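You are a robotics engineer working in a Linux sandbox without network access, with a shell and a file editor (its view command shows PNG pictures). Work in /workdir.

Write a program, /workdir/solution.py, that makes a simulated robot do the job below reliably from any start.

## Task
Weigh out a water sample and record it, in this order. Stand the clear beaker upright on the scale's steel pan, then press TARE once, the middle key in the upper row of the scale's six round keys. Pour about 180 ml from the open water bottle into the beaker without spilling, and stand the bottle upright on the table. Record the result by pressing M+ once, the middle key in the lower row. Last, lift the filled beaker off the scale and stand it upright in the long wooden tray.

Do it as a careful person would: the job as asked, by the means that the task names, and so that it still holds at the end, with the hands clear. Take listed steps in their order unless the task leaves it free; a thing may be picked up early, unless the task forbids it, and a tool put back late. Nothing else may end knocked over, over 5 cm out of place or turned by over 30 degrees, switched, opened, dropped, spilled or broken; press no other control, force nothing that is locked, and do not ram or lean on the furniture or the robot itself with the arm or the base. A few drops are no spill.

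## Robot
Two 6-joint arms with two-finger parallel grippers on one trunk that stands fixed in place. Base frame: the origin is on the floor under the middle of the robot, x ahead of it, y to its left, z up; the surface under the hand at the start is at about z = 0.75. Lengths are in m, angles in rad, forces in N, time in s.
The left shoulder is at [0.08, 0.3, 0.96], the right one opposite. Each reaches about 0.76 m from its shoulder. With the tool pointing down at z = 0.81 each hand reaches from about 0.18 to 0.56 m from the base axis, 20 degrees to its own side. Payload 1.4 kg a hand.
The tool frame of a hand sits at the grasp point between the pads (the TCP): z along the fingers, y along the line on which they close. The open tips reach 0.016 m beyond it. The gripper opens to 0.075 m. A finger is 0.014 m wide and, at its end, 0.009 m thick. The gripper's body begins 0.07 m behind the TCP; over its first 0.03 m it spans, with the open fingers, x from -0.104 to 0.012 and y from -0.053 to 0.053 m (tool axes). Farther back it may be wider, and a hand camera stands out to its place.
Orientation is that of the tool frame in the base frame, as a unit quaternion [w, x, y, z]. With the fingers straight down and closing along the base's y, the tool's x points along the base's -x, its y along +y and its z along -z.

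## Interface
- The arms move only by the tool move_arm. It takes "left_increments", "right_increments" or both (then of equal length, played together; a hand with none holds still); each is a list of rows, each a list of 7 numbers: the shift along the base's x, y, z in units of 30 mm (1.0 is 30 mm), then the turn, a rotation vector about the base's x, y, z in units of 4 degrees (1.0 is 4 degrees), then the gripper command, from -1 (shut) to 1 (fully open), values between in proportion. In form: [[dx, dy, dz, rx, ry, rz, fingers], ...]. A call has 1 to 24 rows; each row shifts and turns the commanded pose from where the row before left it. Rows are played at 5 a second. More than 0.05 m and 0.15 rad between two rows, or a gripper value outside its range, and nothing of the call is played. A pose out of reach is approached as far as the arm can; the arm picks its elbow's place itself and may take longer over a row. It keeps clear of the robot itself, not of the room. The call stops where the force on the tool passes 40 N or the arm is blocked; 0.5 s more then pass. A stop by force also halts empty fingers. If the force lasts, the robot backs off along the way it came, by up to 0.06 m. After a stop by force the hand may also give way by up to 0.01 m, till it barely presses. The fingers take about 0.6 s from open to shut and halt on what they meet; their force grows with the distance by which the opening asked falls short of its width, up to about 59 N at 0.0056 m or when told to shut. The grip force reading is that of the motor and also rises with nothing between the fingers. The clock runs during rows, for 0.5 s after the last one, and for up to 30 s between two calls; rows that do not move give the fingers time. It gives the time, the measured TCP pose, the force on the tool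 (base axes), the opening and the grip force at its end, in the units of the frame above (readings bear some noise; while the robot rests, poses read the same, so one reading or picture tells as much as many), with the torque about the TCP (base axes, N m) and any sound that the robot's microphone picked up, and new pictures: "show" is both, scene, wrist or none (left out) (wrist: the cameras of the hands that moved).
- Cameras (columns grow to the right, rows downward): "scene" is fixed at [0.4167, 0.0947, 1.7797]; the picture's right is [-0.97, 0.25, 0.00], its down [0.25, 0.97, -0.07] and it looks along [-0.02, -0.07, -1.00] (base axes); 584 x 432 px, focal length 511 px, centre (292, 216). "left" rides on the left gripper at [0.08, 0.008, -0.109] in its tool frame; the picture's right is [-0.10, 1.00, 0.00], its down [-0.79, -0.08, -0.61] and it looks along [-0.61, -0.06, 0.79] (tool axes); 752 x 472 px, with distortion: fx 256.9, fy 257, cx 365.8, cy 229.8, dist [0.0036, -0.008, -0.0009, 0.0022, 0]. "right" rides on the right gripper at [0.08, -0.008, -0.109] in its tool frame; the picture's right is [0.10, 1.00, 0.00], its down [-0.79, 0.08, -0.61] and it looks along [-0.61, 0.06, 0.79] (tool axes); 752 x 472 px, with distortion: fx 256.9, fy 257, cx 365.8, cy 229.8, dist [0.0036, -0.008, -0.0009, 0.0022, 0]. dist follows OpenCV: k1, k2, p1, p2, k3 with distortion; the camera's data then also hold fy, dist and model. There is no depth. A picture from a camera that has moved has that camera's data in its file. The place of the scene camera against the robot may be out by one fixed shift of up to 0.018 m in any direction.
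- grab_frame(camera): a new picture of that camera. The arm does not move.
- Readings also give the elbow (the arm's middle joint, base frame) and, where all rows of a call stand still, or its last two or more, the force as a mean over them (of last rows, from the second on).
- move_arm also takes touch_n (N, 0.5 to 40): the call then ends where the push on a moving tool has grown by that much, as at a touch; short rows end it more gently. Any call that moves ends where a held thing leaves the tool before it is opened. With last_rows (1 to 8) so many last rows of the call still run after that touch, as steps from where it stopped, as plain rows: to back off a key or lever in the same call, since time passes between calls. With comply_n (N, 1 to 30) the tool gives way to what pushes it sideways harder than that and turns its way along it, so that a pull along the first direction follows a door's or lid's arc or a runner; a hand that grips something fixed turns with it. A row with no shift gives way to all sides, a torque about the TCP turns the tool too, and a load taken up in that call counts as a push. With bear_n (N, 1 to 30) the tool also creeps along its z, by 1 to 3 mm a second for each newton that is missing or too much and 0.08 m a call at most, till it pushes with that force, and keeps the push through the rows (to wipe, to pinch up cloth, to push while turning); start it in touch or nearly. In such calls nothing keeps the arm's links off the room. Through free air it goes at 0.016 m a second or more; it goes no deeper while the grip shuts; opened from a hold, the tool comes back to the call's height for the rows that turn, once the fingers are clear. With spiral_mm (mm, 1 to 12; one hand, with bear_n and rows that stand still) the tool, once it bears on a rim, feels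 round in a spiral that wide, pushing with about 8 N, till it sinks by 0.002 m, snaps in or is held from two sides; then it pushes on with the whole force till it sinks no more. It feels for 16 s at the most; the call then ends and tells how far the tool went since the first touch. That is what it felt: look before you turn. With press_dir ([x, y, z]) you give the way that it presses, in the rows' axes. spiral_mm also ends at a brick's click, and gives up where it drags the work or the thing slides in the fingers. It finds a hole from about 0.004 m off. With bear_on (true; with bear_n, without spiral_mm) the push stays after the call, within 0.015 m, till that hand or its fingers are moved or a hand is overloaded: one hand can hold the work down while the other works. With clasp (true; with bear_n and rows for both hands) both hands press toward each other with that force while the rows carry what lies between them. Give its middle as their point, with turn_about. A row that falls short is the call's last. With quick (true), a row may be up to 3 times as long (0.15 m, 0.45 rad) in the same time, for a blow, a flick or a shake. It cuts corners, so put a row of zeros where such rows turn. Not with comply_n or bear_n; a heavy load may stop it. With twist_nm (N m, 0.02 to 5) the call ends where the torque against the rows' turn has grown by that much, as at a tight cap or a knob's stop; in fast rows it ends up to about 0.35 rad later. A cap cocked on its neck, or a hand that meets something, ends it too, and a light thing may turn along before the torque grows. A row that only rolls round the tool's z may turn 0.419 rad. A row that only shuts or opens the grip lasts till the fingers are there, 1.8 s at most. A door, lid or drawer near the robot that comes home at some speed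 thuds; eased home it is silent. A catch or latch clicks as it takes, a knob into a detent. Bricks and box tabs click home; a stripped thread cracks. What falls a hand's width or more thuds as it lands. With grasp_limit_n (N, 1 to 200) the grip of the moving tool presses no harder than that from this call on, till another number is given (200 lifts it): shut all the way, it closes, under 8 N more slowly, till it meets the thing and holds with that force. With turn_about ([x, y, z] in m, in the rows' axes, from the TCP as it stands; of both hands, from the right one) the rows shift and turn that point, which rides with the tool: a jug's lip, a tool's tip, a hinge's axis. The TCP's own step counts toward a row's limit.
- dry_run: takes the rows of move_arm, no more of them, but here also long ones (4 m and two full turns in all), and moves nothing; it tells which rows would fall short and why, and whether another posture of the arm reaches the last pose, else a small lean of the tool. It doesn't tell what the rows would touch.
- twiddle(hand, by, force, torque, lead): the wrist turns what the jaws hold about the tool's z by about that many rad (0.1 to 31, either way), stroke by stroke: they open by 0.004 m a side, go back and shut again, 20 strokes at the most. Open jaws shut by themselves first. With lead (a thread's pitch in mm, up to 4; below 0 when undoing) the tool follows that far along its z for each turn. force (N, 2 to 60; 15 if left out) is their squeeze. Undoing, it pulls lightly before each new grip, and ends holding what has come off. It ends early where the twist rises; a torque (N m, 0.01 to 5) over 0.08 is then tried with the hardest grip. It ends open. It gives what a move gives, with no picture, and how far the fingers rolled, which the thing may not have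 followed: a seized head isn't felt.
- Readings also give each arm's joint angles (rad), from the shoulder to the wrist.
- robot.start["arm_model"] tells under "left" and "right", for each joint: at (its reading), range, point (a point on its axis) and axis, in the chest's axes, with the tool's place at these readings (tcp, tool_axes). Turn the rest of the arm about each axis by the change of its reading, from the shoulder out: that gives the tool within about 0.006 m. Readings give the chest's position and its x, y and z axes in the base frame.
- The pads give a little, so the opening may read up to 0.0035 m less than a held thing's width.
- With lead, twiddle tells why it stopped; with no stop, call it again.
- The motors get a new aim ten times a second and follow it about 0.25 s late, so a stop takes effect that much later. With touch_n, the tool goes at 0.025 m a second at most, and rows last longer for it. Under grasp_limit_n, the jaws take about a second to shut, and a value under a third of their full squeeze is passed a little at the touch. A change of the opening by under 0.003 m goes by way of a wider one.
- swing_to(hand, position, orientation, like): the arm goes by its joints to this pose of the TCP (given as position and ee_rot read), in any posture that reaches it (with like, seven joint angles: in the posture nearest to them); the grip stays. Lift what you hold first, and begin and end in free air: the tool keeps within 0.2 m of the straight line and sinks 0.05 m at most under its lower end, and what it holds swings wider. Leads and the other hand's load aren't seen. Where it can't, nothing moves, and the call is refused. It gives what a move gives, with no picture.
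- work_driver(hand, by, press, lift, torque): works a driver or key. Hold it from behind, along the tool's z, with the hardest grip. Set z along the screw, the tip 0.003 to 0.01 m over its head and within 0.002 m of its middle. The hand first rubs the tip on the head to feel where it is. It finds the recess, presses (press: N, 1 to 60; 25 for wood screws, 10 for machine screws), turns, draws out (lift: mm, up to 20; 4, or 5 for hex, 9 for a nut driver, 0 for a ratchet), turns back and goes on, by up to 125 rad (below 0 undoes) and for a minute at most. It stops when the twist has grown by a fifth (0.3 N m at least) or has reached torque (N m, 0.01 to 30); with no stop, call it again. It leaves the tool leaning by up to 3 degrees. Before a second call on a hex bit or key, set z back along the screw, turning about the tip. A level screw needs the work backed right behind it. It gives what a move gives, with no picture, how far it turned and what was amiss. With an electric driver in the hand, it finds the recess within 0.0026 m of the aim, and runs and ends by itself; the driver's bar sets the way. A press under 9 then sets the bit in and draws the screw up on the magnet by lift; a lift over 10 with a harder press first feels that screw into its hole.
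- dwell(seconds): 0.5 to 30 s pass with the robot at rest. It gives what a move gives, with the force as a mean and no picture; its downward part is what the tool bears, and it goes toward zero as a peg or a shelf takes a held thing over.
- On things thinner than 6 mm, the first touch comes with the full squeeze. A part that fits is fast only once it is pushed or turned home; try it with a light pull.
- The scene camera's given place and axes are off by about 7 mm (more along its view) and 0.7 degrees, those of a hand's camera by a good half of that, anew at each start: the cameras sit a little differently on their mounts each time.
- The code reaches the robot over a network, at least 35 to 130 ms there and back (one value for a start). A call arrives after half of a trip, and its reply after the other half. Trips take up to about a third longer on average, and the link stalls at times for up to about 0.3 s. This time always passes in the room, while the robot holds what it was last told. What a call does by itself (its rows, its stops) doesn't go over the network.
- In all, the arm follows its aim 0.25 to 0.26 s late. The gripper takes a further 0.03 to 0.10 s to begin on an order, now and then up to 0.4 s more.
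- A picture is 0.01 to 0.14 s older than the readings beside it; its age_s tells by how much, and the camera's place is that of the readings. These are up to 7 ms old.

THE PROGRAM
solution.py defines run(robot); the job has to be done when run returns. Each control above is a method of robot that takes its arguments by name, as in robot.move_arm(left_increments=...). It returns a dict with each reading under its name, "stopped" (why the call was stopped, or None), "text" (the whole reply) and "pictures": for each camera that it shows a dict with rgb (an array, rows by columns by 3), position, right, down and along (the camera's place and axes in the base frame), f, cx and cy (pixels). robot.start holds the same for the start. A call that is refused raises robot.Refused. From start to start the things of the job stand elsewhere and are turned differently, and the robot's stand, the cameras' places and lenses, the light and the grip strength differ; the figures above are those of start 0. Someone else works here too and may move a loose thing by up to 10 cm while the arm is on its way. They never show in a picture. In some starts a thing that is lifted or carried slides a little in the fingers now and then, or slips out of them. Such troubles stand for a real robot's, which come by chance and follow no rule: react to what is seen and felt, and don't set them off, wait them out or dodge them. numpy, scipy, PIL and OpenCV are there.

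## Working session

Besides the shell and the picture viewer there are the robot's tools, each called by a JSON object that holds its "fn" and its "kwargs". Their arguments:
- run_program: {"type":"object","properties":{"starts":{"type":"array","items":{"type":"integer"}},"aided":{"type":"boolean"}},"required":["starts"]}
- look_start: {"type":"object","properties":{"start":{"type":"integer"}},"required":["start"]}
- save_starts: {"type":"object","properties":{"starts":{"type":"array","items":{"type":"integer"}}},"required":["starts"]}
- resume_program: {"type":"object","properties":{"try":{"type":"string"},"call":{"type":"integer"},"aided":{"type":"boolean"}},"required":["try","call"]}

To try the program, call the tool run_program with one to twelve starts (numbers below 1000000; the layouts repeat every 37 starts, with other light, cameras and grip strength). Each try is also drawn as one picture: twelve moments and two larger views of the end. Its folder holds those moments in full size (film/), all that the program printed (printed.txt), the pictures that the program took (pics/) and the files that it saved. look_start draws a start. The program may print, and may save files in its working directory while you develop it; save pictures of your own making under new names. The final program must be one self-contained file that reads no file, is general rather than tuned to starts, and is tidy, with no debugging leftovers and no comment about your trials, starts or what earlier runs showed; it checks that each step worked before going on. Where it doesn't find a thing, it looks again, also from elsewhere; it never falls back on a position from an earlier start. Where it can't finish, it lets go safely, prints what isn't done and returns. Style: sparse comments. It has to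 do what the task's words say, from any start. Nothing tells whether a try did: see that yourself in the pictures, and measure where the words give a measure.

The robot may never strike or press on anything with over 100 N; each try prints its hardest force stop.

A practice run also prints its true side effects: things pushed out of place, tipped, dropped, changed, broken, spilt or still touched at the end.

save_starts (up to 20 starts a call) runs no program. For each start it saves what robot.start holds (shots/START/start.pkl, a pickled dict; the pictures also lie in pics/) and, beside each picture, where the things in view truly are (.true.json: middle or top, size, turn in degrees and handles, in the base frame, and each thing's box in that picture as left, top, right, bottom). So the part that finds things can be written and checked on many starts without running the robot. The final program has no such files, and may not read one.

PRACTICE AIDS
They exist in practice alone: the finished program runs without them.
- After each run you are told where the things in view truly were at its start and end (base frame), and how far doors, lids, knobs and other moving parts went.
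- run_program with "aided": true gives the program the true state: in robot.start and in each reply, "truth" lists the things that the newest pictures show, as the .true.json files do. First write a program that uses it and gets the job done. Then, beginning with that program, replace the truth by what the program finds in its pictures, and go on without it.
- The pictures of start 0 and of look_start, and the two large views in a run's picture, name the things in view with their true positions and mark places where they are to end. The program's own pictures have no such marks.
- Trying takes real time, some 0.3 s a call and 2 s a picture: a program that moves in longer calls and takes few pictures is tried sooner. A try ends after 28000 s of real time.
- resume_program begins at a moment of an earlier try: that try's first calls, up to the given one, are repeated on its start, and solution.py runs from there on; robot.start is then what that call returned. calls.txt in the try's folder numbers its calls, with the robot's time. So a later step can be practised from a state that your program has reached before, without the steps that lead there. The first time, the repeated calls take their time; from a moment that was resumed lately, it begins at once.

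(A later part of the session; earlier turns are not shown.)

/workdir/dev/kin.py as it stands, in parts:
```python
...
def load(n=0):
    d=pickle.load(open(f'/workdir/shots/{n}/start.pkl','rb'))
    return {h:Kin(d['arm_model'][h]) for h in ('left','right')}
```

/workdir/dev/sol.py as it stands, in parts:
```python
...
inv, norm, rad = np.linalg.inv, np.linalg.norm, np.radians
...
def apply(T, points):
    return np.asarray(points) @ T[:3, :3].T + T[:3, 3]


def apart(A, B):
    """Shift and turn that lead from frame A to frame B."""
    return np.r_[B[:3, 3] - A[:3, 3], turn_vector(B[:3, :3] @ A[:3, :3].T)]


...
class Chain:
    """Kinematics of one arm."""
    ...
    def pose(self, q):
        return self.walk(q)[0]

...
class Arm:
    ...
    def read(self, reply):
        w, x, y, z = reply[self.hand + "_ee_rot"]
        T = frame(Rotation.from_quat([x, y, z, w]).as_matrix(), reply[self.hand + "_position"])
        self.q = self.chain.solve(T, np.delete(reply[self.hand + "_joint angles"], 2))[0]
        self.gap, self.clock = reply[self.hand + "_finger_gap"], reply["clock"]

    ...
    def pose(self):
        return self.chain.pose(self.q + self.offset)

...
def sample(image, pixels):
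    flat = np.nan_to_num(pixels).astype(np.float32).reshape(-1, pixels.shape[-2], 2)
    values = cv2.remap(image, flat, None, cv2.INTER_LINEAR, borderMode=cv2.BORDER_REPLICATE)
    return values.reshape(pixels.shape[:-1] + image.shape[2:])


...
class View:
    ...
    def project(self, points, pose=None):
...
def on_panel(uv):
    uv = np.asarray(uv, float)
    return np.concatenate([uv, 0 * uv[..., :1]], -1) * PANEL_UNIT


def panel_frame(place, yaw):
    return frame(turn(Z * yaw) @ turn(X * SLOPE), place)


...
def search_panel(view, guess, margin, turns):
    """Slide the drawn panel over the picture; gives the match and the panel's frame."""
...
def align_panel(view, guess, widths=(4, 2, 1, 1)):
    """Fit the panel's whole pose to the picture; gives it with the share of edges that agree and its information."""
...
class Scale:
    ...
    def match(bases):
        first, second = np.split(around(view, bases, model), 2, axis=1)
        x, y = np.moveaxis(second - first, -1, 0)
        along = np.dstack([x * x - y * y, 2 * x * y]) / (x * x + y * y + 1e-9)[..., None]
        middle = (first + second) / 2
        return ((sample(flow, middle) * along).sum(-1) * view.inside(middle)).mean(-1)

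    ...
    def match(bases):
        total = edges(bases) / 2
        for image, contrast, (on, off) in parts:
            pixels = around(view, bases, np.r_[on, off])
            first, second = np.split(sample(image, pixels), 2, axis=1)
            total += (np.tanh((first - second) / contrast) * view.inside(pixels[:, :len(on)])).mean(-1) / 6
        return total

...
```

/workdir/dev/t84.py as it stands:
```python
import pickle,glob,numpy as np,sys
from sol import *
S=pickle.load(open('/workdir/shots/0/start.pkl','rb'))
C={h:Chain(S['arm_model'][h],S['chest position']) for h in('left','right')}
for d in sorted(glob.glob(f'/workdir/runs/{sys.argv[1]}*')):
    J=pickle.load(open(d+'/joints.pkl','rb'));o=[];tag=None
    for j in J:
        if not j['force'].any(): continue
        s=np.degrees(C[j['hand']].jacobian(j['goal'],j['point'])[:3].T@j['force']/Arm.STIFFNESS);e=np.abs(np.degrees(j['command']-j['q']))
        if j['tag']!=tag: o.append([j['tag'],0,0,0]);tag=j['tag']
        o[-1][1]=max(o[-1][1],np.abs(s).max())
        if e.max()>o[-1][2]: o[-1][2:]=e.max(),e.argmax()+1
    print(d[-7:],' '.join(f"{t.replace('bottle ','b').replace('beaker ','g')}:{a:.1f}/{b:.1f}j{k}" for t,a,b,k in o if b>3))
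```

```bash
cd /workdir/dev; python t84.py 025; grep -c leant ../runs/025_*/out.txt; f=../runs/025_start55/out.txt; n=$(grep -n "SETBACK" $f | head -1 | cut -d: -f1); sed -n "$((n-12)),$((n+22))p" $f | cut -c1-170; echo ....; n=$(grep -n "does not show" $f | head -1 | cut -d: -f1); sed -n "$((n-28)),$((n+3))p" $f | cut -c1-200; echo ...; grep -v "^\[[0-9]* [0-9]*s\]    [lr] " $f | tail -32 | cut -c1-150
```

```text
start55 blift:5.4/4.8j4 bdown:5.4/4.7j4 blift:5.7/8.8j4 let go:5.5/4.6j4 bdown:5.7/4.6j4 blift:5.8/8.5j4 let go:5.5/4.4j4 bdown:5.8/5.4j4 blift:5.7/4.7j4 tilt:4.7/3.8j4 pour:4.0/3.3j4
start58 blift:5.2/4.6j4 bdown:5.2/4.0j4 blift:5.6/4.9j4 tilt:4.4/3.6j4 bdown:3.3/3.5j4 glift:2.9/3.7j4 gdown:2.9/3.7j4
start59 blift:4.8/4.3j4 bdown:4.8/4.8j4 blift:5.3/4.5j4 tilt:4.3/3.4j4 pour:3.7/3.0j4 untilt:3.1/3.8j4 bdown:3.1/3.6j4 glift:3.2/3.4j4 gdown:3.2/3.8j4
start61 blift:4.7/4.4j4 bdown:4.7/4.3j4 blift:5.3/4.5j4 tilt:3.7/3.5j4 pour:2.9/3.7j5 untilt:3.1/3.6j4 bdown:3.1/3.4j4 glift:2.8/3.3j4 gdown:2.8/3.1j4
start62 blift:4.3/4.1j4 bdown:4.3/5.0j4 blift:4.9/4.7j4 pour:2.8/3.1j5 untilt:2.9/3.5j4 bdown:2.9/3.4j4 glift:2.6/3.3j4 gdown:2.6/3.1j4
start64 blift:5.1/4.2j4 bdown:5.1/4.7j4 blift:5.6/5.2j4 tilt:4.3/3.2j4 pour:3.7/3.1j4 untilt:3.3/3.4j4 bdown:3.3/3.9j4 glift:3.1/4.2j4 gdown:3.1/4.3j4
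../runs/025_start55/out.txt:10
../runs/025_start58/out.txt:0
../runs/025_start59/out.txt:0
../runs/025_start61/out.txt:0
../runs/025_start62/out.txt:0
../runs/025_start64/out.txt:0
[123 201s] display '0000' 0.34 1.0 34.0
[123 201s] == check pan
[124 202s]    r 3 at [508 -63 981] err [-3.   1.8 -4.1] [-0.3  0.4  0.1] gap 0.0 F [1.4, 0.4, -1.3]
[125 202s] panel right 0.93 0.73 off [ 0.65  1.76 -0.9   0.24  0.09  0.06]
[126 202s] FOUND beaker wide [533. 144. 859.] match 0.47 error [-1.5 -4.9  3.2]
[127 202s] display '0000' 0.16 1.0 34.0
[129 206s] display '0000' 0.2 1.0 30.0
[129 206s] == bottle lift
[130 208s]    l 8 at [604 384 866] err [-3.  -0.3 -2. ] [-0.1  0.2  0.2] gap 0.0609 F [1.5, -0.3, -6.1]
[131 208s] track 0.98 [-0.22  0.    1.54  0.   -1.   -0.  ]
[131 208s] HELD bottle [604. 380. 769.] tilt 0 slide in tool [ 7.2 -3.4  4.6] fresh
[132 211s]    l 10 at [597 384 954] err [-10.3  -0.3 -30.7] [-0.9  5.8  0.4] gap 0.0609 F [0.1, -0.4, -1.6] stops so far: 1 stopped in row 10 (left hand): the arm was blo
[133 212s] SETBACK the left arm did not get there (stopped in row 10 (left hand): the arm was blocked; the commanded pose is now the measured one)
[133 212s] == let go
[134 214s]    l 7 at [598 383 956] err [ 0.6 -0.2  1.7] [ 0.1 -0.2  0.1] gap 0.0609 F [0.2, -1.4, -4.9] stops so far: 1
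[134 214s] == bottle down
[135 217s]    l 11 at [606 384 862] err [-1.3 -0.  -1.2] [-0.   0.2  0.1] gap 0.0609 F [-1.4, -0.4, -2.2] stops so far: 1
[135 217s] HELD bottle [605. 383. 766.] tilt 1 slide in tool [ 6.1 -0.7  3.5] fresh
[136 219s]    l 9 at [610 384 845] err [2.8 0.2 4.1] [ 0.  -0.8  0.3] gap 0.0609 F [-4.9, 0.0, -1.9] stops so far: 1
[137 222s]    l 9 at [610 384 842] err [2.4 0.4 0.6] [ 0.1 -0.5  0.2] gap 0.0609 F [-1.6, 0.0, 3.8] stops so far: 1
[137 222s] HELD bottle [610. 384. 749.] tilt 0 slide in tool [ 2.7 -0.1  4.3] fresh
[138 223s]    l 4 at [610 384 843] err [0.2 0.1 1.3] [ 0.  -0.2  0.2] gap 0.0609 F [0.3, 0.1, 1.1] stops so far: 1
[139 225s]    l 5 at [610 384 843] err [0.2 0.  1.3] [ 0.  -0.2  0.2] gap 0.0751 F [-0.1, 0.3, -0.2] stops so far: 1
[140 226s]    l 4 at [610 385 843] err [-0.1  0.5  0.2] [-0. -0.  0.] gap 0.0751 F [0.2, 0.3, -0.4] stops so far: 1
[141 228s]    l 5 at [610 385 843] err [-0.1  0.5  0.1] [-0. -0.  0.] gap 0.0751 F [0.1, 0.0, -0.2] stops so far: 1
[141 228s] == withdraw
[142 230s]    l 8 at [562 383 862] err [-3.  -0.9 -6. ] [-0.3  0.8 -0.1] gap 0.0751 F [3.6, -0.2, -2.5] stops so far: 1
[143 232s]    l 7 at [ 531  384 1016] err [1.4 0.4 0.8] [ 0.4 -0.3  0.3] gap 0.0751 F [-4.2, 0.0, -1.8] stops so far: 1
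[144 235s]    r 14 at [ 380 -296 1009] err [ 0.5  3.7 -5.9] [0.2 0.6 0.3] gap 0.0 F [-0.2, 0.1, -2.0] stops so far: 1
[144 235s] == bottle stage 0
[145 237s]    l 5 at [ 446  383 1018] err [-0.6 -1.5 -1.3] [-0.1  0.1 -0. ] gap 0.0751 F [4.8, -0.6, 2.1] stops so far: 1
[146 237s] FOUND bottle wide [609. 387. 745.] match 0.62 error [-0.9  2.7 -3.6]
[146 237s] == bottle stage 1
[147 240s]    l 5 at [469 387 942] err [ 0.2  0.  -3.1] [ 0.   0.1 -0. ] gap 0.0751 F [-0.8, -0.8, 2.3] stops so far: 1
[148 240s] FOUND bottle wide [608. 387. 746.] match 0.67 error [-1.9  3.2 -2.6]
....
[267 386s] POUR 385.8 tilt 88.5 grams 161 flow 9.6 88 [0.1 1.6 2.5] {}
[268 387s]    l 1 at [503 274 989] err [ 0.6 -0.8  0.8] [-0.5 -0.6 -0.1] gap 0.0606 F [-2.8, 1.4, -3.1] stops so far: 2
[269 387s] display '0170' 0.32 1.0 40.0
[269 387s] POUR 386.7 tilt 88.6 grams 170 flow 9.9 88 [0.2 1.5 2.7] {}
[269 387s] == untilt
[270 388s]    l 2 at [504 273 968] err [ 1.1 -1.2  0.1] [-0.6 -0.3  0. ] gap 0.0605 F [6.6, -3.9, -2.0] stops so far: 2
[271 388s] display '0179' 0.6 0.18 48.0
[273 390s] display '0172' 1.27 0.06 42.0
[274 390s] display '0172' 1.27 0.1 42.0
[276 391s] display '0172' 0.99 0.23 39.0
[278 392s] display '0172' 1.01 0.24 41.0
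[279 392s] display '0172' 0.89 0.16 40.0
[279 392s] poured 172
[280 394s]    l 5 at [504 274 985] err [ 1.1 -0.5  0.4] [-0.7 -0.6 -0. ] gap 0.0605 F [-3.7, 2.6, -3.3] stops so far: 2
[280 394s] == pour
[281 394s] track 0.86 [0. 0. 0. 0. 0. 0.]
[281 394s] HELD bottle [505. 259. 885.] tilt 86 slide in tool [ 2.   2.6 -1.2] fresh
[282 394s] FOUND beaker wide [536. 152. 853.] match 0.46 error [ 1.5  2.8 -3.1]
[283 397s]    l 1 at [504 275 987] err [ 1.9 -0.2  1.4] [-0.6 -0.7  0. ] gap 0.0605 F [-1.6, 0.8, -1.4] stops so far: 2
[284 397s] display '0172' 0.91 0.15 41.0
[284 397s] POUR 396.8 tilt 87.5 grams 172 flow 0 86 [-0.1  1.7  2.3] {}
[285 397s] track 0.85 [0. 0. 0. 0. 0. 0.]
[285 397s] HELD bottle [506. 259. 886.] tilt 86 slide in tool [ 1.7  2.2 -0.7] fresh
[286 397s] FOUND beaker wide [536. 152. 853.] match 0.45 error [ 1.5  2.8 -3.1]
[287 400s]    l 1 at [504 275 988] err [1.4 0.1 0.9] [-0.5 -0.7  0.3] gap 0.0605 F [-3.5, 1.7, -2.2] stops so far: 2
[288 400s] display '0179' 0.97 0.04 42.0
[289 400s] display '0173' 1.16 0.08 41.0
[290 404s]    l 14 at [512 245 965] err [ 1.5 -1.6 -0.4] [-0.3 -0.3  0. ] gap 0.0605 F [2.3, -1.5, -3.3] stops so far: 2
[290 404s] SETBACK the display does not show the sample
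[290 404s] == let go
[291 405s]    l 6 at [512 245 965] err [ 1.5 -1.5 -0.3] [-0.3 -0.3  0. ] gap 0.0605 F [3.1, -0.5, -2.8] stops so far: 2
[292 409s]    l 13 at [495 304 980] err [0.1 0.2 0.6] [ 0.2 -0.3  0.1] gap 0.0605 F [0.1, -0.1, 0.1] stops so far: 2
...
[290 404s] == let go
[293 411s] == bottle down
[294 414s] HELD bottle [622. 364. 791.] tilt 4 slide in tool [ 0.9 -1.1  5.1] fresh
[296 419s] HELD bottle [617. 363. 750.] tilt 0 slide in tool [ 0.2 -0.4  5. ] fresh
[300 425s] == withdraw
[301 427s] little room -0.13
[301 427s] FAILED the place is out of the left arm's reach Traceback (most recent call last):
  File "solution.py", line 1346, in run
    job.persist(*step)
    ~~~~~~~~~~~^^^^^^^
  File "solution.py", line 1074, in persist
    self.let_go(arm)
    ~~~~~~~~~~~^^^^^
  File "solution.py", line 1067, in let_go
    self.withdraw(arm)
    ~~~~~~~~~~~~~^^^^^
  File "solution.py", line 1039, in withdraw
    self.hover(arm, (*(T[:3, 3] + 0.08 * back)[:2], ABOVE_ALL), heading_of(T), 50)
    ~~~~~~~~~~^^^^^^^^^^^^^^^^^^^^^^^^^^^^^^^^^^^^^^^^^^^^^^^^^^^^^^^^^^^^^^^^^^^^
  File "solution.py", line 850, in hover
    arm.travel(arm.pick([aim(place, heading, near)] for near in lifts_near(lift))[0])
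               ~~~~~~~~^^^^^^^^^^^^^^^^^^^^^^^^^^^^^^^^^^^^^^^^^^^^^^^^^^^^^^^^^^
  File "solution.py", line 176, in pick
    raise Failed(f"the place is out of the {self.hand} arm's reach")
<run_path>.Failed: the place is out of the left arm's reach

[301 427s] == let go
[304 432s] == withdraw
[305 434s] little room 0.06
[306 438s] == let go
[308 441s] == withdraw
[310 444s] cpu 117
```

```bash
cd /workdir/dev; ls -t *.py | head -12; ls -d ../runs/02[0-3]*; for d in ../runs/02[1-3]*; do echo "--- $d"; grep -v "^\[[0-9]* [0-9]*s\]    [lr] " $d/out.txt | grep -v "track\|HELD\|FOUND\|panel" | tail -28 | cut -c1-190; done | head -90
```

```text
sol.py
fake.py
t85.py
x2.py
t84.py
x1.py
mkx.py
t83.py
t82.py
t81.py
e9.py
t80.py
../runs/020_start55
../runs/021_start55
../runs/022_start55
../runs/023_start55
--- ../runs/021_start55
--- ../runs/022_start55
--- ../runs/023_start55grep: ../runs/021_start55/out.txt: No such file or directory
grep: ../runs/022_start55/out.txt: No such file or directory
grep: ../runs/023_start55/out.txt: No such file or directory
```

```bash
cd /workdir/dev; cat > t86.py <<'E'
import pickle,glob,numpy as np,sys,re
from sol import *
np.set_printoptions(precision=1, suppress=True, linewidth=200)
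S=pickle.load(open('/workdir/shots/0/start.pkl','rb'))
C=Chain(S['arm_model']['left'],S['chest position'])
rows=[]
for d in sorted(glob.glob('/workdir/runs/019*')+glob.glob('/workdir/runs/025*')):
    J=pickle.load(open(d+'/joints.pkl','rb'))
    L={int(m.group(1)): l for l in open(d+'/out.txt') if (m:=re.match(r'\[(\d+) \d+s\]    l ', l))}
    for j in J:
        if j['hand']!='left' or j['force'][2]<3: continue
        blocked='blocked' in L[j['n']]
        e=np.degrees(j['command']-j['q']); a=apart(C.pose(j['q']),C.pose(j['command'])); g=apart(C.pose(j['goal']),C.pose(j['command']))
        rows.append((norm(g[:3])*1000 if blocked else norm(a[:3])*1000,d[-11:],j['n'],j['tag'],'BLOCKED' if blocked else '',e[1:4],np.degrees(j['command']-j['goal'])[1:4],round(norm(a[:3])*1000),round(np.degrees(norm(a[3:])),1)))
for r in sorted(rows,key=lambda r:-r[0])[:22]: print(round(r[0]),*r[1:])
print([ (r[1],r[2]) for r in rows if r[4]])
E
python t86.py
```

```text
62 025_start64 119 bottle lift  [-2.7 -1.5 -5.2] [-2.4 -1.8 -4.7] 62 9.4
59 019_start55 54 let go BLOCKED [-3.5 -1.3 -5.7] [-2.2 -1.8 -5.9] 65 10.5
59 025_start59 118 bottle lift  [-2.8 -1.9 -4. ] [-2.3 -1.8 -4.7] 59 8.7
59 019_start55 56 let go BLOCKED [-3.8 -0.2 -6.1] [-2.2 -1.8 -5.9] 61 10.1
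59 019_start55 52 let go BLOCKED [-3.3 -0.7 -6.3] [-2.2 -1.8 -5.9] 61 10.3
58 019_start47 120 bottle lift  [-3.  -1.6 -4. ] [-2.4 -1.8 -4.4] 58 8.8
58 025_start58 117 bottle lift  [-2.7 -2.  -3.9] [-2.3 -1.8 -4.7] 58 8.6
58 025_start55 210 bottle lift  [-2.5 -1.7 -4.7] [-2.3 -1.8 -4.7] 58 9.0
57 019_start47 118 bottle lift  [-3.  -0.9 -4.4] [-2.4 -1.1 -5.1] 57 8.2
57 025_start64 117 bottle lift  [-2.5 -1.4 -4.7] [-2.4 -1.7 -4.7] 57 8.5
57 019_start55 46 let go BLOCKED [-3.9 -1.  -6.2] [-2.2 -1.8 -5.3] 69 11.0
56 025_start55 166 bottle lift BLOCKED [-3.7 -2.8 -8.5] [-2.3 -1.8 -4.7] 92 14.9
56 025_start55 132 bottle lift BLOCKED [-3.2 -2.6 -8.8] [-2.3 -1.8 -4.7] 88 14.7
55 019_start55 50 let go BLOCKED [-3.6 -1.1 -5.4] [-2.2 -1.3 -5.9] 63 10.1
54 019_start51 115 bottle lift  [-2.3 -1.3 -4.9] [-2.3 -0.9 -5. ] 54 8.4
53 019_start53 117 bottle lift  [-2.7 -1.8 -3.9] [-2.3 -1.7 -4.5] 53 8.5
53 019_start49 116 bottle lift  [-2.6 -2.  -3.7] [-2.3 -1.7 -4.6] 53 8.7
53 025_start62 118 bottle lift  [-2.2 -1.8 -4.7] [-2.2 -1.7 -4.6] 53 8.7
53 019_start51 117 bottle lift  [-2.6 -1.8 -3.9] [-2.3 -1.7 -4.2] 53 8.4
53 019_start55 48 let go BLOCKED [-3.3 -0.4 -6.6] [-2.2 -1.1 -5.9] 60 10.3
52 025_start58 38 bottle lift  [-2.3 -2.2 -3.5] [-2.1 -1.8 -4.7] 52 8.1
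52 019_start45 116 bottle lift  [-2.1 -1.4 -5. ] [-2.3 -0.9 -5.1] 52 8.4
[('019_start55', 44), ('019_start55', 46), ('019_start55', 48), ('019_start55', 50), ('019_start55', 52), ('019_start55', 54), ('019_start55', 56), ('025_start55', 132), ('025_start55', 166)]
```

```bash
cd /workdir/dev; cat x2.py | tail -40; for d in ../runs/02[0-3]*; do echo "--- $d"; cut -c1-200 $d/printed.txt | head -32; done
```

```text
def short(r): print('   ',[l for l in r['text'].splitlines() if not l.startswith(('right_','chest','left_f','left_g','left_w','left_elb','head','left joints','right joints'))])
def swing(robot,q):
    global CMD
    T=C.pose(q);x,y,z,w=Rotation.from_matrix(T[:3,:3]).as_quat()
    r=robot.swing_to(hand='left',position=T[:3,3].tolist(),orientation=[w,x,y,z],like=np.insert(q,2,0).tolist());CMD=q
    print('swing cmd-q',np.degrees(q-np.delete(r['left_joint angles'],2)));short(r)
def run(robot):
    print(robot.dry_run(left_increments=[[0,0,0,0,0,0,-1]]))
    r=go(robot,[0,0,0,-3,0,0],4)
    q=np.delete(r['left_joint angles'],2)
    swing(robot,q+rad([0,-1.3,-1.2,-4.6,0,0]))
    go(robot,[0,0,0,2,0,0],4)
    go(robot,[0,-2,0,2,0,0],4)
    swing(robot,CMD)
    go(robot,[0,0,0,1,0,0],4)
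--- ../runs/020_start55
still z 1014 err [ -9.9  -3.1 -40.9] 42 7.2 F [-4.7, -1.3, -4.9] [-0.01, -0.11, 0.04] None
down z 951 err [-19.   -5.5 -71.3] 74 14.0 F [-0.2, -0.6, -1.2] [0.03, -0.09, -0.03] stopped in row 5 (left hand): the arm was blocked; the comma
down z 919 err [-1.3 -1.  -0.2] 2 0.2 F [1.4, 0.1, -1.3] [-0.02, 0.07, -0.04] None
down z 884 err [-2.3 -0.6 -2.3] 3 0.3 F [-1.1, -0.7, -2.0] [-0.02, 0.04, -0.02] None
down z 870 err [ 2.3 -0.4 15.7] 16 2.5 F [-2.1, -0.3, 0.5] [-0.05, 0.17, 0.01] None
up z 963 err [ -0.2  -1.3 -20.8] 21 1.9 F [4.4, -0.2, -8.9] [0.03, -0.22, -0.02] None
still z 964 err [ -0.3  -1.1 -20.3] 20 1.9 F [0.4, 0.1, -7.9] [0.02, -0.18, 0.01] None
down z 870 err [ 2.2 -1.3 16.1] 16 2.6 F [-3.1, -0.6, 1.9] [-0.03, 0.24, -0.01] None
still z 870 err [ 2.2 -1.3 16.1] 16 2.6 F [-3.1, 0.7, 2.2] [-0.03, 0.18, -0.02] None
up40 z 875 err [ -5.9  -2.2 -18.4] 19 1.8 F [0.3, -0.3, -7.4] [0.03, -0.14, 0.02] None
up40 z 914 err [ -5.3  -1.3 -20. ] 21 1.7 F [0.5, -0.3, -8.2] [0.03, -0.16, -0.01] None
up40 z 953 err [ -1.8  -2.1 -21. ] 21 1.7 F [0.7, 0.7, -8.9] [0.04, -0.21, 0.01] None
still z 953 err [ -1.9  -1.3 -21. ] 21 1.8 F [0.8, -0.6, -7.5] [0.01, -0.19, -0.02] None
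clock: 119.7
left_position: [0.6044, 0.3733, 0.9528]
left_ee_rot: [0.597, 0.021, 0.802, 0.006]
left_ft_force: [0.7, 0.7, -8.9]
left_wrist_torque: [0.04, -0.21, 0.01]
left_finger_gap: 0.0611
left_grip_force: 25.2
left_joint angles: [-0.183, 0.401, 0.0, 1.991, -0.524, 1.381, -0.094]
left_elbow: [0.18, 0.3233, 1.2029]
right_position: [0.4005, -0.3097, 1.0226]
right_ee_rot: [0.202, -0.109, 0.973, 0.008]
right_ft_force: [-1.2, 0.8, 0.4]
right_wrist_torque: [-0.02, 0.02, 0.02]
right_finger_gap: 0.0752
right_grip_force: 0.0
right_joint angles: [-0.033, 0.061, 0.0, 1.6, 1.077, 1.499, -0.241]
right_elbow: [0.0966, -0.3025, 1.227]
left joints allow a turn about the tool's z of: [1.92, -2.094]
chest position: [0.0002, 0.0001, 0.96]
--- ../runs/021_start55
test 4 1 [  0.   0. -10.] at [605. 375. 974.] moved [ -8.  -2. -40.] 6.7 t 2.0 stopped in row 5 (
   home 6 1 [ 8.  2. 40.] at [602. 375. 962.] moved [ -3.  -0. -12.] 2.0 t 2.5 stopped in row 7 (
   home 6 1 [11.  2. 52.] at [603. 375. 958.] moved [ 1.  0. -5.] 0.3 t 2.5 stopped in row 7 (
   home 6 1 [10.  2. 57.] at [602. 375. 955.] moved [-1. -1. -2.] 0.9 t 2.4 stopped in row 7 (
test 4 1 [ 0.  0. 30.] at [600. 375. 964.] moved [-2.  0.  9.] 2.0 t 1.6 None
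   home 6 1 [13.  2. 50.] at [609. 377. 978.] moved [ 9.  2. 14.] -4.8 t 2.5 stopped in row 7 (
   home 6 1 [ 4.  1. 37.] at [615. 377. 993.] moved [ 6.  1. 15.] -4.2 t 1.9 None
   home 6 1 [-2.  0. 21.] at [606. 376. 982.] moved [ -8.  -1. -11.] 3.3 t 2.5 stopped in row 7 (
test 4 1 [ 0. 30.  0.] at [603. 405. 973.] moved [-4. 29. -9.] 0.6 t 1.6 None
   home 6 1 [ 10. -27.  41.] at [606. 381. 965.] moved [  3. -24.  -8.] 1.4 t 2.4 stopped in row 7 (
   home 6 1 [ 7. -4. 49.] at [603. 377. 955.] moved [ -2.  -4. -10.] 1.3 t 2.5 stopped in row 7 (
   home 6 1 [10.  1. 60.] at [603. 377. 954.] moved [-0. -0. -1.] 0.0 t 2.4 stopped in row 7 (
test 4 1 [-30.   0.   0.] at [572. 375. 938.] moved [-31.  -2. -16.] 2.1 t 1.6 None
   home 6 1 [41.  2. 76.] at [ 613.  380. 1013.] moved [41.  5. 75.] -11.6 t 2.0 None
test 4 0 [  0.   0. -32.] at [608. 379. 955.] moved [ -5.  -1. -58.] 5.9 t 1.8 stopped in row 4 (
   home 6 1 [ 5. -2. 59.] at [605. 378. 962.] moved [-3. -1.  7.] 2.3 t 2.5 stopped in row 7 (
   home 6 1 [ 8. -1. 53.] at [601. 377. 954.] moved [-4. -1. -7.] 1.5 t 2.4 stopped in row 7 (
   home 6 1 [12.  1. 60.] at [603. 377. 954.] moved [2. 0. 0.] -0.0 t 2.5 stopped in row 7 (
test 4 1 [  0.   0. -32.] at [601. 377. 921.] moved [ -2.   0. -33.] 0.6 t 1.6 None
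   home 6 1 [12.  0. 93.] at [605. 377. 955.] moved [ 4.  0. 34.] -1.9 t 2.4 stopped in row 7 (
   home 6 1 [ 8.  0. 59.] at [602. 376. 953.] moved [-2. -1. -2.] 1.6 t 2.5 stopped in row 7 (
   home 6 1 [11.  1. 61.] at [603. 376. 954.] moved [1. 0. 0.] -0.3 t 2.4 stopped in row 7 (
test 4 4 [  0.   0. -32.] at [602. 376. 920.] moved [ -1.  -0. -33.] 0.6 t 2.2 None
   home 6 1 [11.  1. 94.] at [605. 377. 957.] moved [ 3.  1. 37.] -1.7 t 2.5 stopped in row 7 (
   home 6 1 [ 8. -0. 58.] at [602. 377. 955.] moved [-2. -1. -2.] 1.2 t 2.4 stopped in row 7 (
   home 6 1 [11.  0. 60.] at [602. 376. 952.] moved [-1. -1. -2.] 0.1 t 2.5 stopped in row 7 (
test 16 1 [  0.   0. -32.] at [600. 376. 918.] moved [ -2.  -0. -34.] 0.6 t 4.0 None
   home 6 1 [13.  2. 96.] at [608. 377. 958.] moved [ 8.  1. 40.] -2.2 t 2.5 stopped in row 7 (
   home 6 1 [ 5.  1. 56.] at [603. 377. 955.] moved [-5.  0. -3.] 1.3 t 2.4 stopped in row 7 (
   home 6 1 [10.  0. 60.] at [602. 376. 955.] moved [-1. -1. -0.] 0.3 t 2.5 stopped in row 7 (
test 4 1 [  0.   0. -32.] at [598. 376. 921.] moved [ -4.  -0. -34.] 0.9 t 1.5 None
   home 6 1 [15.  2. 94.] at [606. 377. 954.] moved [ 8.  1. 34.] -2.0 t 2.5 stopped in row 7 (
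--- ../runs/022_start55
 [0, 0, 0, 0, 0, 0] cmd-q [-0.26 -0.68 -2.14 -4.19 -0.72 -0.24] 41.9 7.1 [0.0, -0.14, 0.01] None
 [0, 0, 0, -0.15, 0, 0] cmd-q [-0.26 -0.68 -2.14 -4.34 -0.72 -0.24] 42.6 7.2 [-0.01, -0.16, 0.02] None
 [0, 0, 0, -0.15, 0, 0] cmd-q [-0.26 -0.85 -1.62 -4.78 -0.72 -0.24] 41.6 7.3 [-0.01, -0.12, 0.03] None
 [0, 0, 0, -0.15, 0, 0] cmd-q [-0.2  -0.85 -1.62 -4.93 -0.32 -0.24] 42.2 7.5 [-0.01, -0.08, 0.06] None
 [0, 0, 0, -0.15, 0, 0] cmd-q [-0.2  -0.85 -1.62 -5.08 -0.32 -0.24] 42.9 7.6 [0.03, -0.06, 0.06] None
 [0, 0, 0, -0.15, 0, 0] cmd-q [-0.08 -0.96 -1.62 -5.23 -0.21 -0.24] 44.5 7.9 [0.01, -0.1, 0.04] None
 [0, 0, 0, -0.15, 0, 0] cmd-q [-0.2  -1.08 -1.62 -5.21 -0.32 -0.24] 45.5 8.0 [0.0, -0.01, -0.02] None
 [0, 0, 0, -0.15, 0, 0] cmd-q [-0.2  -1.08 -1.51 -5.36 -0.32 -0.24] 45.1 8.0 [-0.02, -0.04, 0.0] None
 [0, 0, 0, -0.15, 0, 0] cmd-q [-0.26 -1.08 -1.51 -5.51 -0.32 -0.24] 45.8 8.1 [0.01, -0.03, 0.02] None
 [0, 0, 0, -0.15, 0, 0] cmd-q [-0.26 -1.08 -1.51 -5.66 -0.32 -0.24] 46.4 8.3 [-0.03, -0.06, -0.03] None
 [0, 0, 0, -0.15, 0, 0] cmd-q [-0.2  -1.19 -1.51 -5.29 -0.32 -0.24] 45.9 8.0 [-0.03, -0.02, -0.01] None
 [0, 0, 0, -0.15, 0, 0] cmd-q [-0.2  -1.19 -1.51 -5.56 -0.32 -0.24] 47.0 8.3 [-0.06, -0.06, 0.02] None
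 [0, 0, 0, -0.15, 0, 0] cmd-q [-0.2  -1.19 -1.45 -5.71 -0.32 -0.24] 47.2 8.4 [0.0, -0.06, 0.03] None
 [0, 0, 0, -0.15, 0, 0] cmd-q [ -0.2   -1.99  -2.25 -10.33  -0.32  -0.13] 80.4 14.6 [0.0, -0.11, -0.01] STOP
--- ../runs/023_start55
{'stopped': None, 'text': 'every row is in reach', 'every row is in reach': '', 'pictures': {}}
 [0, 0, 0, -3, 0, 0] cmd-q [-0.2  -0.96 -1.74 -5.82 -0.38 -0.13] 48.0 8.5 [-0.04, 0.01, -0.01] None
swing cmd-q [-0.06 -1.3  -1.2  -4.77 -0.11  0.  ]
    ['clock: 99.0', 'left_position: [0.6163, 0.3774, 1.0201]', 'left_ee_rot: [0.666, 0.029, 0.745, 0.024]', 'left_joint angles: [-0.187, 0.335, 0.0, 1.967, -0.618, 1.384, -0.096]']
 [0, 0, 0, 2, 0, 0] cmd-q [-0.06 -1.3  -1.2  -4.09 -0.11  0.  ] 39.2 6.6 [0.0, -0.09, 0.0] None
 [0, -2, 0, 2, 0, 0] cmd-q [-0.06 -2.73 -1.09 -4.38  0.    0.  ] 52.4 8.2 [0.01, -0.09, 0.02] None
swing cmd-q [-0.06 -2.73 -1.09 -4.38  0.    0.  ]
    ['clock: 102.9', 'left_position: [0.6113, 0.3767, 1.0122]', 'left_ee_rot: [0.648, 0.026, 0.761, 0.02]', 'left_joint angles: [-0.187, 0.325, 0.0, 1.965, -0.555, 1.382, -0.096]']
 [0, 0, 0, 1, 0, 0] cmd-q [-0.06 -2.38 -1.09 -4.3  -0.11  0.  ] 48.8 7.8 [0.0, -0.11, -0.01] None
```

```bash
cd /workdir/dev; cat src/40_display.py; cat > t87.py <<'E'
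import pickle,sys,cv2,numpy as np
d='../runs/025_start55/'
L=pickle.load(open(d+'log.pkl','rb'))
sel=[l for l in L if l['n'] in (127,267,269,271,273,276,288,289)]
ims=[]
from sol import *
for l in sel:
    im=cv2.imread(d+l['file'])[...,::-1]
    ims.append((l['n'],im))
import os
print([l['n'] for l in sel])
cv2.imwrite('../pics/a.png',ims[4][1])
E
python t87.py; grep "display" ../runs/025_start55/out.txt | sed 's/.*display//' | tr '\n' ';' | cut -c1-1800
```

```text
DIGIT_CENTRES = (-100.1, -86.7, -73.3, -60.0, -46.6)
SEGMENTS = np.array([[(-1.6, 6.5), (1.6, 6.5)], [(3.8, 4.4), (3.8, 2.2)], [(3.8, -2.2), (3.8, -4.4)],
                     [(-1.6, -6.4), (1.6, -6.4)], [(-3.8, -4.4), (-3.8, -2.2)], [(-3.8, 2.2), (-3.8, 4.4)],
                     [(-1.4, 0), (1.4, 0)], [(0, 3.2), (0, -3.2)]])
GLYPHS = {"0": "abcdef", "1": "bc", "2": "abdeg", "3": "abcdg", "4": "bcfg", "5": "acdfg", "6": "acdefg",
          "7": "abc", "8": "abcdefg", "9": "abcdfg", "-": "g", " ": ""}
GLYPH_SEGMENTS = np.array([[name in lit for name in "abcdefg"] for lit in GLYPHS.values()], float)


def read_display(view, panel):
    """The grams that the display shows, or None where it cannot be read."""
    spots = SEGMENTS + SEGMENTS[..., 1:] * [0.11, 0] + np.array([(u, 10) for u in DIGIT_CENTRES])[:, None, None]
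    span = np.arange(-1.5, 1.6, 0.5)
    shifts = np.dstack(np.meshgrid(span, span)).reshape(-1, 1, 1, 1, 2)
    redness = view.rgb[..., 0] - view.rgb[..., 1]
    levels = sample(redness, view.project(apply(panel, on_panel(spots + shifts)))).mean(-1)
    levels = levels[..., :7] - levels[..., 7:]
    levels = levels[np.maximum(levels, 0).sum((1, 2)).argmax()]
    bright = levels.max(1)
    if np.median(bright) < 12:
        return None
    levels = np.clip(levels / np.maximum(0.85 * bright, 0.6 * np.median(bright))[:, None], 0, 1)
    misfit = ((levels[:, None] - GLYPH_SEGMENTS) ** 2).sum(-1)
    text = "".join(list(GLYPHS)[i] for i in misfit.argmin(1)).strip()
    ranked = np.sort(misfit, 1)
    note('display', repr(text), ranked[:, 0].max().round(2), (ranked[:, 1] - ranked[:, 0]).min().round(2), np.median(bright).round())  #dbg
    if ranked[:, 0].max() > 1 or (ranked[:, 1] - ranked[:, 0]).min() < 0.1 or not text.lstrip("-").isdigit() or len(text) < 4:
        return None
    return int(text)


[127, 267, 269, 271, 273, 276, 288, 289]
 '0098' 0.57 0.21 33.0; '0098' 0.95 0.17 31.0; '0000' 0.26 1.0 34.0; '0000' 0.34 1.0 34.0; '0000' 0.16 1.0 34.0; '0000' 0.2 1.0 30.0; '0000' 0.22 1.0 33.0; '0000' 0.21 1.0 35.0; '0000' 0.25 1.0 32.0; '0000' 0.25 1.0 31.0; '0000' 0.12 1.0 31.0; '0000' 0.18 1.0 32.0; '0000' 0.38 1.0 33.0; '0000' 0.2 1.0 32.0; '0000' 0.24 1.0 35.0; '0000' 0.19 1.0 36.0; '0018' 1.06 0.14 35.0; '0020' 0.18 1.0 29.0; '0033' 0.09 1.0 33.0; '0047' 0.07 1.0 39.0; '0061' 0.17 0.52 38.0; '0073' 0.12 1.0 41.0; '0087' 0.56 0.16 41.0; '0102' 0.08 1.0 37.0; '0115' 0.08 1.0 44.0; '0128' 0.63 0.05 35.0; '0131' 0.07 0.91 41.0; '0143' 0.12 0.96 35.0; '0152' 0.04 0.97 30.0; '0161' 0.32 0.25 38.0; '0170' 0.32 1.0 40.0; '0179' 0.6 0.18 48.0; '0172' 1.27 0.06 42.0; '0172' 1.27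 0.1 42.0; '0172' 0.99 0.23 39.0; '0172' 1.01 0.24 41.0; '0172' 0.89 0.16 40.0; '0172' 0.91 0.15 41.0; '0179' 0.97 0.04 42.0; '0173' 1.16 0.08 41.0; does not show the sample;
```

View /workdir/pics/a.png

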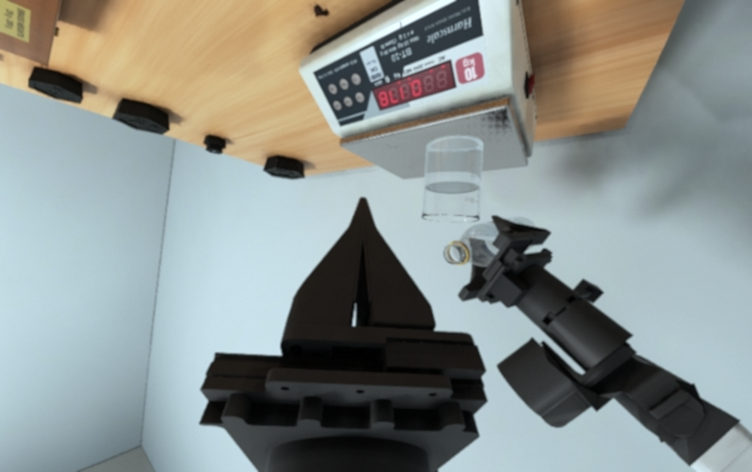

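```bash
cd /workdir/dev; sed -n 1,204p src/30_panel.py
```

```text
# The scale's panel, in mm from the TARE key: u to the right, v up the slope.
SLOPE = rad(38.6)
PANEL_UNIT = np.array([0.001005, 0.00099, 0.001])
PANEL_BOUNDS = (-162, 36, -50, 30)
PANEL_MIDDLE = np.array([-63, -10, 0]) * PANEL_UNIT
PANEL_HEIGHT, KEY_HEIGHT = TABLE + 0.07, 0.0028
KEYS = np.array([(-17.9, 0), (0, 0), (17.9, 0), (-22.95, -19.1), (-5.05, -19.1), (12.85, -19.1)])
TARE, MEMORY_PLUS = KEYS[1], KEYS[4]


def on_panel(uv):
    uv = np.asarray(uv, float)
    return np.concatenate([uv, 0 * uv[..., :1]], -1) * PANEL_UNIT


def panel_frame(place, yaw):
    return frame(turn(Z * yaw) @ turn(X * SLOPE), place)


def draw_panel():
    fine = 8
    u0, u1, v0, v1 = PANEL_BOUNDS
    image = np.full(((v1 - v0) * fine, (u1 - u0) * fine, 3), (200, 204, 192), np.uint8)

    def pixels(uv):
        return np.round(((np.array(uv, float) - [u0, v1]) * [fine, -fine] - 0.5) * 16).astype(np.int32)

    def shape(corners, colour):
        cv2.fillPoly(image, [pixels(corners)], colour, cv2.LINE_8, 4)

    def box(left, right, bottom, top, colour):
        shape([(left, bottom), (right, bottom), (right, top), (left, top)], colour)

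    box(-74.2, 29.2, -12.8, 26.2, (160, 172, 170))
    shape([(-154.6, -43.8), (29.2, -43.8), (29.2, 16.4), (-19.4, 16.4), (-36.5, -3.5), (-74.8, -3.5),
           (-81.2, -12.8), (-154.6, -12.8)], (42, 47, 50))
    shape([(-15.2, 18.7), (29.2, 18.7), (29.2, 26.2), (-8.8, 26.2)], (42, 47, 50))
    box(-125.7, -36.1, -4.2, 21.4, (40, 22, 26))
    box(-124, -37.8, -2.5, 19.7, (102, 44, 50))
    box(-91, -42, 3, 17, (160, 62, 72))
    shape([(-151.8, 1), (-148.6, -2.2), (-131.4, -2.2), (-128.2, 1), (-128.2, 17.1), (-131.4, 20.3),
           (-148.6, 20.3), (-151.8, 17.1)], (165, 85, 95))
    box(-145, -135, 1, 18.5, (195, 160, 165))
    box(-56.6, -39.4, -40.7, -10.8, (192, 203, 207))
    box(-54.5, -41.5, -16.5, -12.5, (105, 115, 122))
    box(-121, -79, -9.5, -6, (150, 154, 150))
    for lettering in [(-147, -109, -28.5, -23.5), (-92, -70, -26.5, -21), (-102, -61, -33, -29.5),
                      (-98, -64, -38.5, -35), (-32, 25, -37.3, -34.3), (-74, -42, -9.5, -5.5)]:
        box(*lettering, (95, 101, 101))
    for key in KEYS:
        cv2.circle(image, tuple(pixels(key).tolist()), int(5.4 * fine * 16), (150, 136, 133), -1, cv2.LINE_8, 4)
    return cv2.resize(image, None, fx=1 / fine, fy=1 / fine, interpolation=cv2.INTER_AREA).astype(np.float32)


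PANEL = draw_panel()


def panel_grid(step, margin=(0, 0)):
    u0, u1, v0, v1 = PANEL_BOUNDS
    u = np.arange(u0 - margin[0] + step / 2, u1 + margin[0], step)
    v = np.arange(v1 + margin[1] - step / 2, v0 - margin[1], -step)
    uv = np.dstack(np.meshgrid(u, v))
    to_key = norm(uv[:, :, None] - KEYS, axis=-1).min(-1)
    return on_panel(uv) + np.clip(8.5 - to_key, 0, 1)[..., None] * KEY_HEIGHT * Z


def guess_panels(view):
    """Panel frames that would explain the reddest spots of the picture as the display."""
    red, green, blue = np.moveaxis(view.rgb, -1, 0)
    redness = blur(np.maximum(red - green - 2 * np.maximum(green - blue, 0), 0), 4)
    for _ in range(3):
        pixel = cv2.minMaxLoc(redness)[3]
        cv2.circle(redness, pixel, 30, 0, -1)
        if view.ray(pixel)[2] < -0.2:
            for yaw in rad([0, 20, -20]):
                T = panel_frame(view.at_height(pixel, PANEL_HEIGHT + 0.006), yaw)
                yield shifted(T, -T[:3, :3] @ on_panel((-75, 10)))


def search_panel(view, guess, margin, turns):
    """Slide the drawn panel over the picture; gives the match and the panel's frame."""
    def pattern(image):
        image = np.dstack([image[..., 1], image[..., 0] - image[..., 1]])
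        return blur(image, 1) - blur(image, 8)

    template = pattern(cv2.resize(PANEL, None, fx=0.5, fy=0.5, interpolation=cv2.INTER_AREA))
    found = []
    for angle in turns:
        R = turn(Z * rad(angle))
        T = guess @ frame(R, PANEL_MIDDLE - R @ PANEL_MIDDLE)
        seen = pattern(sample(view.rgb, view.project(apply(T, panel_grid(2, margin)))))
        _, match, _, (x, y) = cv2.minMaxLoc(cv2.matchTemplate(seen, template, cv2.TM_CCOEFF_NORMED))
        found.append((match, shifted(T, T[:3, :3] @ on_panel((2 * x - margin[0], margin[1] - 2 * y)))))
    return max(found, key=lambda f: f[0])


def align_panel(view, guess, widths=(4, 2, 1, 1)):
    """Fit the panel's whole pose to the picture; gives it with the share of edges that agree and its information."""
    grid, eye = panel_grid(1), view.pose
    green = np.ascontiguousarray(view.rgb[..., 1])
    prior = np.diag(np.repeat([0.03, 0.08], 3) ** -2.0)
    corner, along_u, along_v = view.project(apply(guess, PANEL_MIDDLE + 0.001 * np.array([0 * X, X, Y])), eye)
    softness = 0.9 * norm(inv(np.c_[along_u - corner, along_v - corner] + 1e-6 * np.eye(2)), axis=1).clip(0, 5)
    T = guess
    for width in widths:
        wanted = cv2.GaussianBlur(blur(PANEL[..., 1], width), (0, 0), softness[0], sigmaY=softness[1])
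        down, right = np.gradient(wanted)
        trust = np.ones_like(wanted)
        for _ in range(8):
            pixels = view.project(apply(T, grid), eye)
            visible = view.inside(pixels).astype(np.float32)
            seen = blur(sample(green, pixels), width)
            weight = visible * trust + 1e-4
            total = blur(weight, 14)
            seen_mean, wanted_mean = blur(weight * seen, 14) / total, blur(weight * wanted, 14) / total
            gain = np.sqrt((blur(weight * (wanted - wanted_mean) ** 2, 14) / total + 50)
                           / (blur(weight * (seen - seen_mean) ** 2, 14) / total + 50))
            error = (seen - seen_mean) * gain + wanted_mean - wanted
            trust = 1 / (1 + blur(error * error, 2) / 400) ** 2
            rays = grid - apply(inv(T), eye[:3, 3])
            slope = np.dstack([right, -down, (down * rays[..., 1] - right * rays[..., 0]) / rays[..., 2]]) * 1000
            J = np.dstack([slope, np.cross(grid - PANEL_MIDDLE, slope)]).reshape(-1, 6)
            weighted = J.T * (visible * trust).ravel() / (16000 * width)
            information = weighted @ J
            step = -np.linalg.solve(information + prior, weighted @ error.ravel() + prior @ panel_change(guess, T))
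            R = turn(step[3:])
            T = T @ frame(R, PANEL_MIDDLE + step[:3] - R @ PANEL_MIDDLE)
            if np.abs(step * np.repeat([1, 0.1], 3)).max() < 3e-5 * width:
                break
    edges = right * right + down * down
    return T, float((visible * trust * edges).sum() / edges.sum()), information


def panel_change(A, B):
    """Shift of the panel's middle and turn from frame A to frame B, in the panel's axes."""
    D = inv(A) @ B
    return np.r_[apply(D, PANEL_MIDDLE) - PANEL_MIDDLE, turn_vector(D[:3, :3])]


class Scale:
    """The scale's place, fitted together with the arms' joint offsets and camera mounts to all sights of its panel."""

    SPREAD = np.r_[rad([1.0, 1.0, 1.0, 2.5, 2.5, 2.5]), [0.003] * 3, rad([0.4] * 3)]

    def __init__(self, arms):
        self.arms, self.sights, self.panel = arms, [], None
        self.state = np.zeros(28)

    def at(self, offset):
        """A place given from the TARE key in the scale's level axes."""
        return self.state[24:27] + turn(Z * self.state[27]) @ offset

    @property
    def heading(self):
        return np.degrees(self.state[27])

    def see(self, view):
        """Look for the panel in a picture and learn from it; gives the panel's frame there, or None."""
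        known = sum(sight[0] is view.arm for sight in self.sights)
        margin, turns = ((20, 16), (0,)) if known > 2 else ((70, 50), (-6, 0, 6))
        guesses = [] if self.panel is None else [self.panel]
        guesses += [] if known > 2 else guess_panels(view)
        match, T = max((search_panel(view, guess, margin, turns) for guess in guesses), key=lambda f: f[0], default=(0, None))
        if match < 0.4:
            note('no panel', round(match, 2))  #dbg
            return None
        T, agreement, information = align_panel(view, T)
        if match * agreement < 0.2:
            note('poor panel', round(match, 2), round(agreement, 2))  #dbg
            return None
        if self.panel is None:
            self.state[24:] = *T[:3, 3], rad(bearing(T[:3, 0]))
        else:  #dbg
            note('panel', view.arm.hand, round(match, 2), round(agreement, 2), 'off', panel_change(self.panel, T) * np.repeat([1000, 57.3], 3))  #dbg
        noise = 4 * inv(information + np.eye(6)) + np.diag(np.repeat([0.0012, rad(0.25)], 3) ** 2)
        local = inv(view.pose) @ T
        self.sights.append((view.arm, view.q, local, inv(np.linalg.cholesky(noise))))
        self.fit()
        return view.pose @ local

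    def adopt(self, state):
        self.panel = panel_frame(state[24:27], state[27])
        for arm, part in zip(self.arms, state[:24].reshape(2, 12)):
            arm.offset, arm.mount = part[:6], arm.given_mount @ frame(turn(part[9:]), part[6:9])

    def errors(self, state):
        self.adopt(state)
        rows = [white @ panel_change(self.panel, arm.chain.pose(q + arm.offset) @ arm.mount @ local) for arm, q, local, white in self.sights]
        rows += [(arm.tips[0].project(OPEN_TIPS, arm.mount) - arm.tips[1]).ravel() / 0.6 for arm in self.arms if arm.tips]
        return rows + [np.r_[state[:24] / np.tile(self.SPREAD, 2), (state[26] - PANEL_HEIGHT) / 0.003]]

    def fit(self):
        for _ in range(6):
            rows = self.errors(self.state)
            weight = np.concatenate([np.full(len(row), (1 + row @ row / 16) ** -0.35) for row in rows[:-1]] + [np.ones(25)])
            error = np.concatenate(rows)
            J = np.array([np.concatenate(self.errors(self.state + d)) - error for d in 1e-5 * np.eye(28)]).T / 1e-5
            step = np.linalg.lstsq(J * weight[:, None], -error * weight, rcond=None)[0]
            self.state = self.state + step
            if np.abs(step).max() < 1e-3:
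                break
        self.adopt(self.state)
```

```bash
cd /workdir/dev; cat > t88.py <<'E'
# dataset of display pictures
import pickle,glob,re,cv2,numpy as np,sol
from sol import *
sol.note=lambda *a:None
class V(View):
    def __init__(s,l,d):
        s.rgb=cv2.imread(d+'/'+l['file'])[...,::-1].astype(np.float32);s.focal,s.centre,s.distortion,s._p=l['focal'],l['centre'],l['distortion'],l['pose']
    pose=property(lambda s:s._p)
if __name__=='__main__':
    out=[]
    for d in sorted(glob.glob('../runs/01[3459]_*')+glob.glob('../runs/025_*')):
        try: L=pickle.load(open(d+'/log.pkl','rb'))
        except Exception: continue
        txt=open(d+'/out.txt').read()
        disp={int(m.group(1)):m.group(2) for m in re.finditer(r"\[(\d+) \d+s\] display '([^']*)'",txt)}
        pan={int(m.group(1)) for m in re.finditer(r"\[(\d+) \d+s\] panel right",txt)}
        last=None;T=None
        for l in L:
            if 'file' not in l: break
            if l['n'] in pan: last,T=l,None
            if l['n'] in disp and last is not None:
                if T is None:
                    v=V(last,d);g=panel_frame(last['state'][24:27],last['state'][27])
                    T=align_panel(v,search_panel(v,g,(20,16),(0,))[1])[0]
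                out.append((d,{k:l[k] for k in('file','focal','centre','distortion','pose','n','tag')},T,disp[l['n']]))
    pickle.dump(out,open('disp.pkl','wb'));print(len(out),len({o[0] for o in out}))
E
python t88.py; cat > t89.py <<'E'
from t88 import *
D=pickle.load(open('disp.pkl','rb'))
uv=np.dstack(np.meshgrid(np.arange(-125,-36,0.25),np.arange(22,-3,-0.25)))
rows=[]
for d in sorted({o[0] for o in D}):
    os_=[o for o in D if o[0]==d];o=os_[-1];v=V(o[1],d)
    p=sample(v.rgb,v.project(apply(o[2],on_panel(uv))))
    r=np.clip((p[...,0]-p[...,1])*1.3,0,255);r=np.dstack([r]*3)
    im=np.hstack([p[:,60:],r[:,60:]]).astype(np.uint8).copy();cv2.putText(im,d[-11:]+' '+o[3],(2,12),0,0.4,(255,255,0));rows.append(im)
rows=rows[:26]
while len(rows)%2: rows.append(rows[0]*0)
cv2.imwrite('../pics/a.png',np.vstack([np.hstack(rows[i:i+2]) for i in range(0,len(rows),2)])[...,::-1])
E
python t89.py
```

```text
570 19
```

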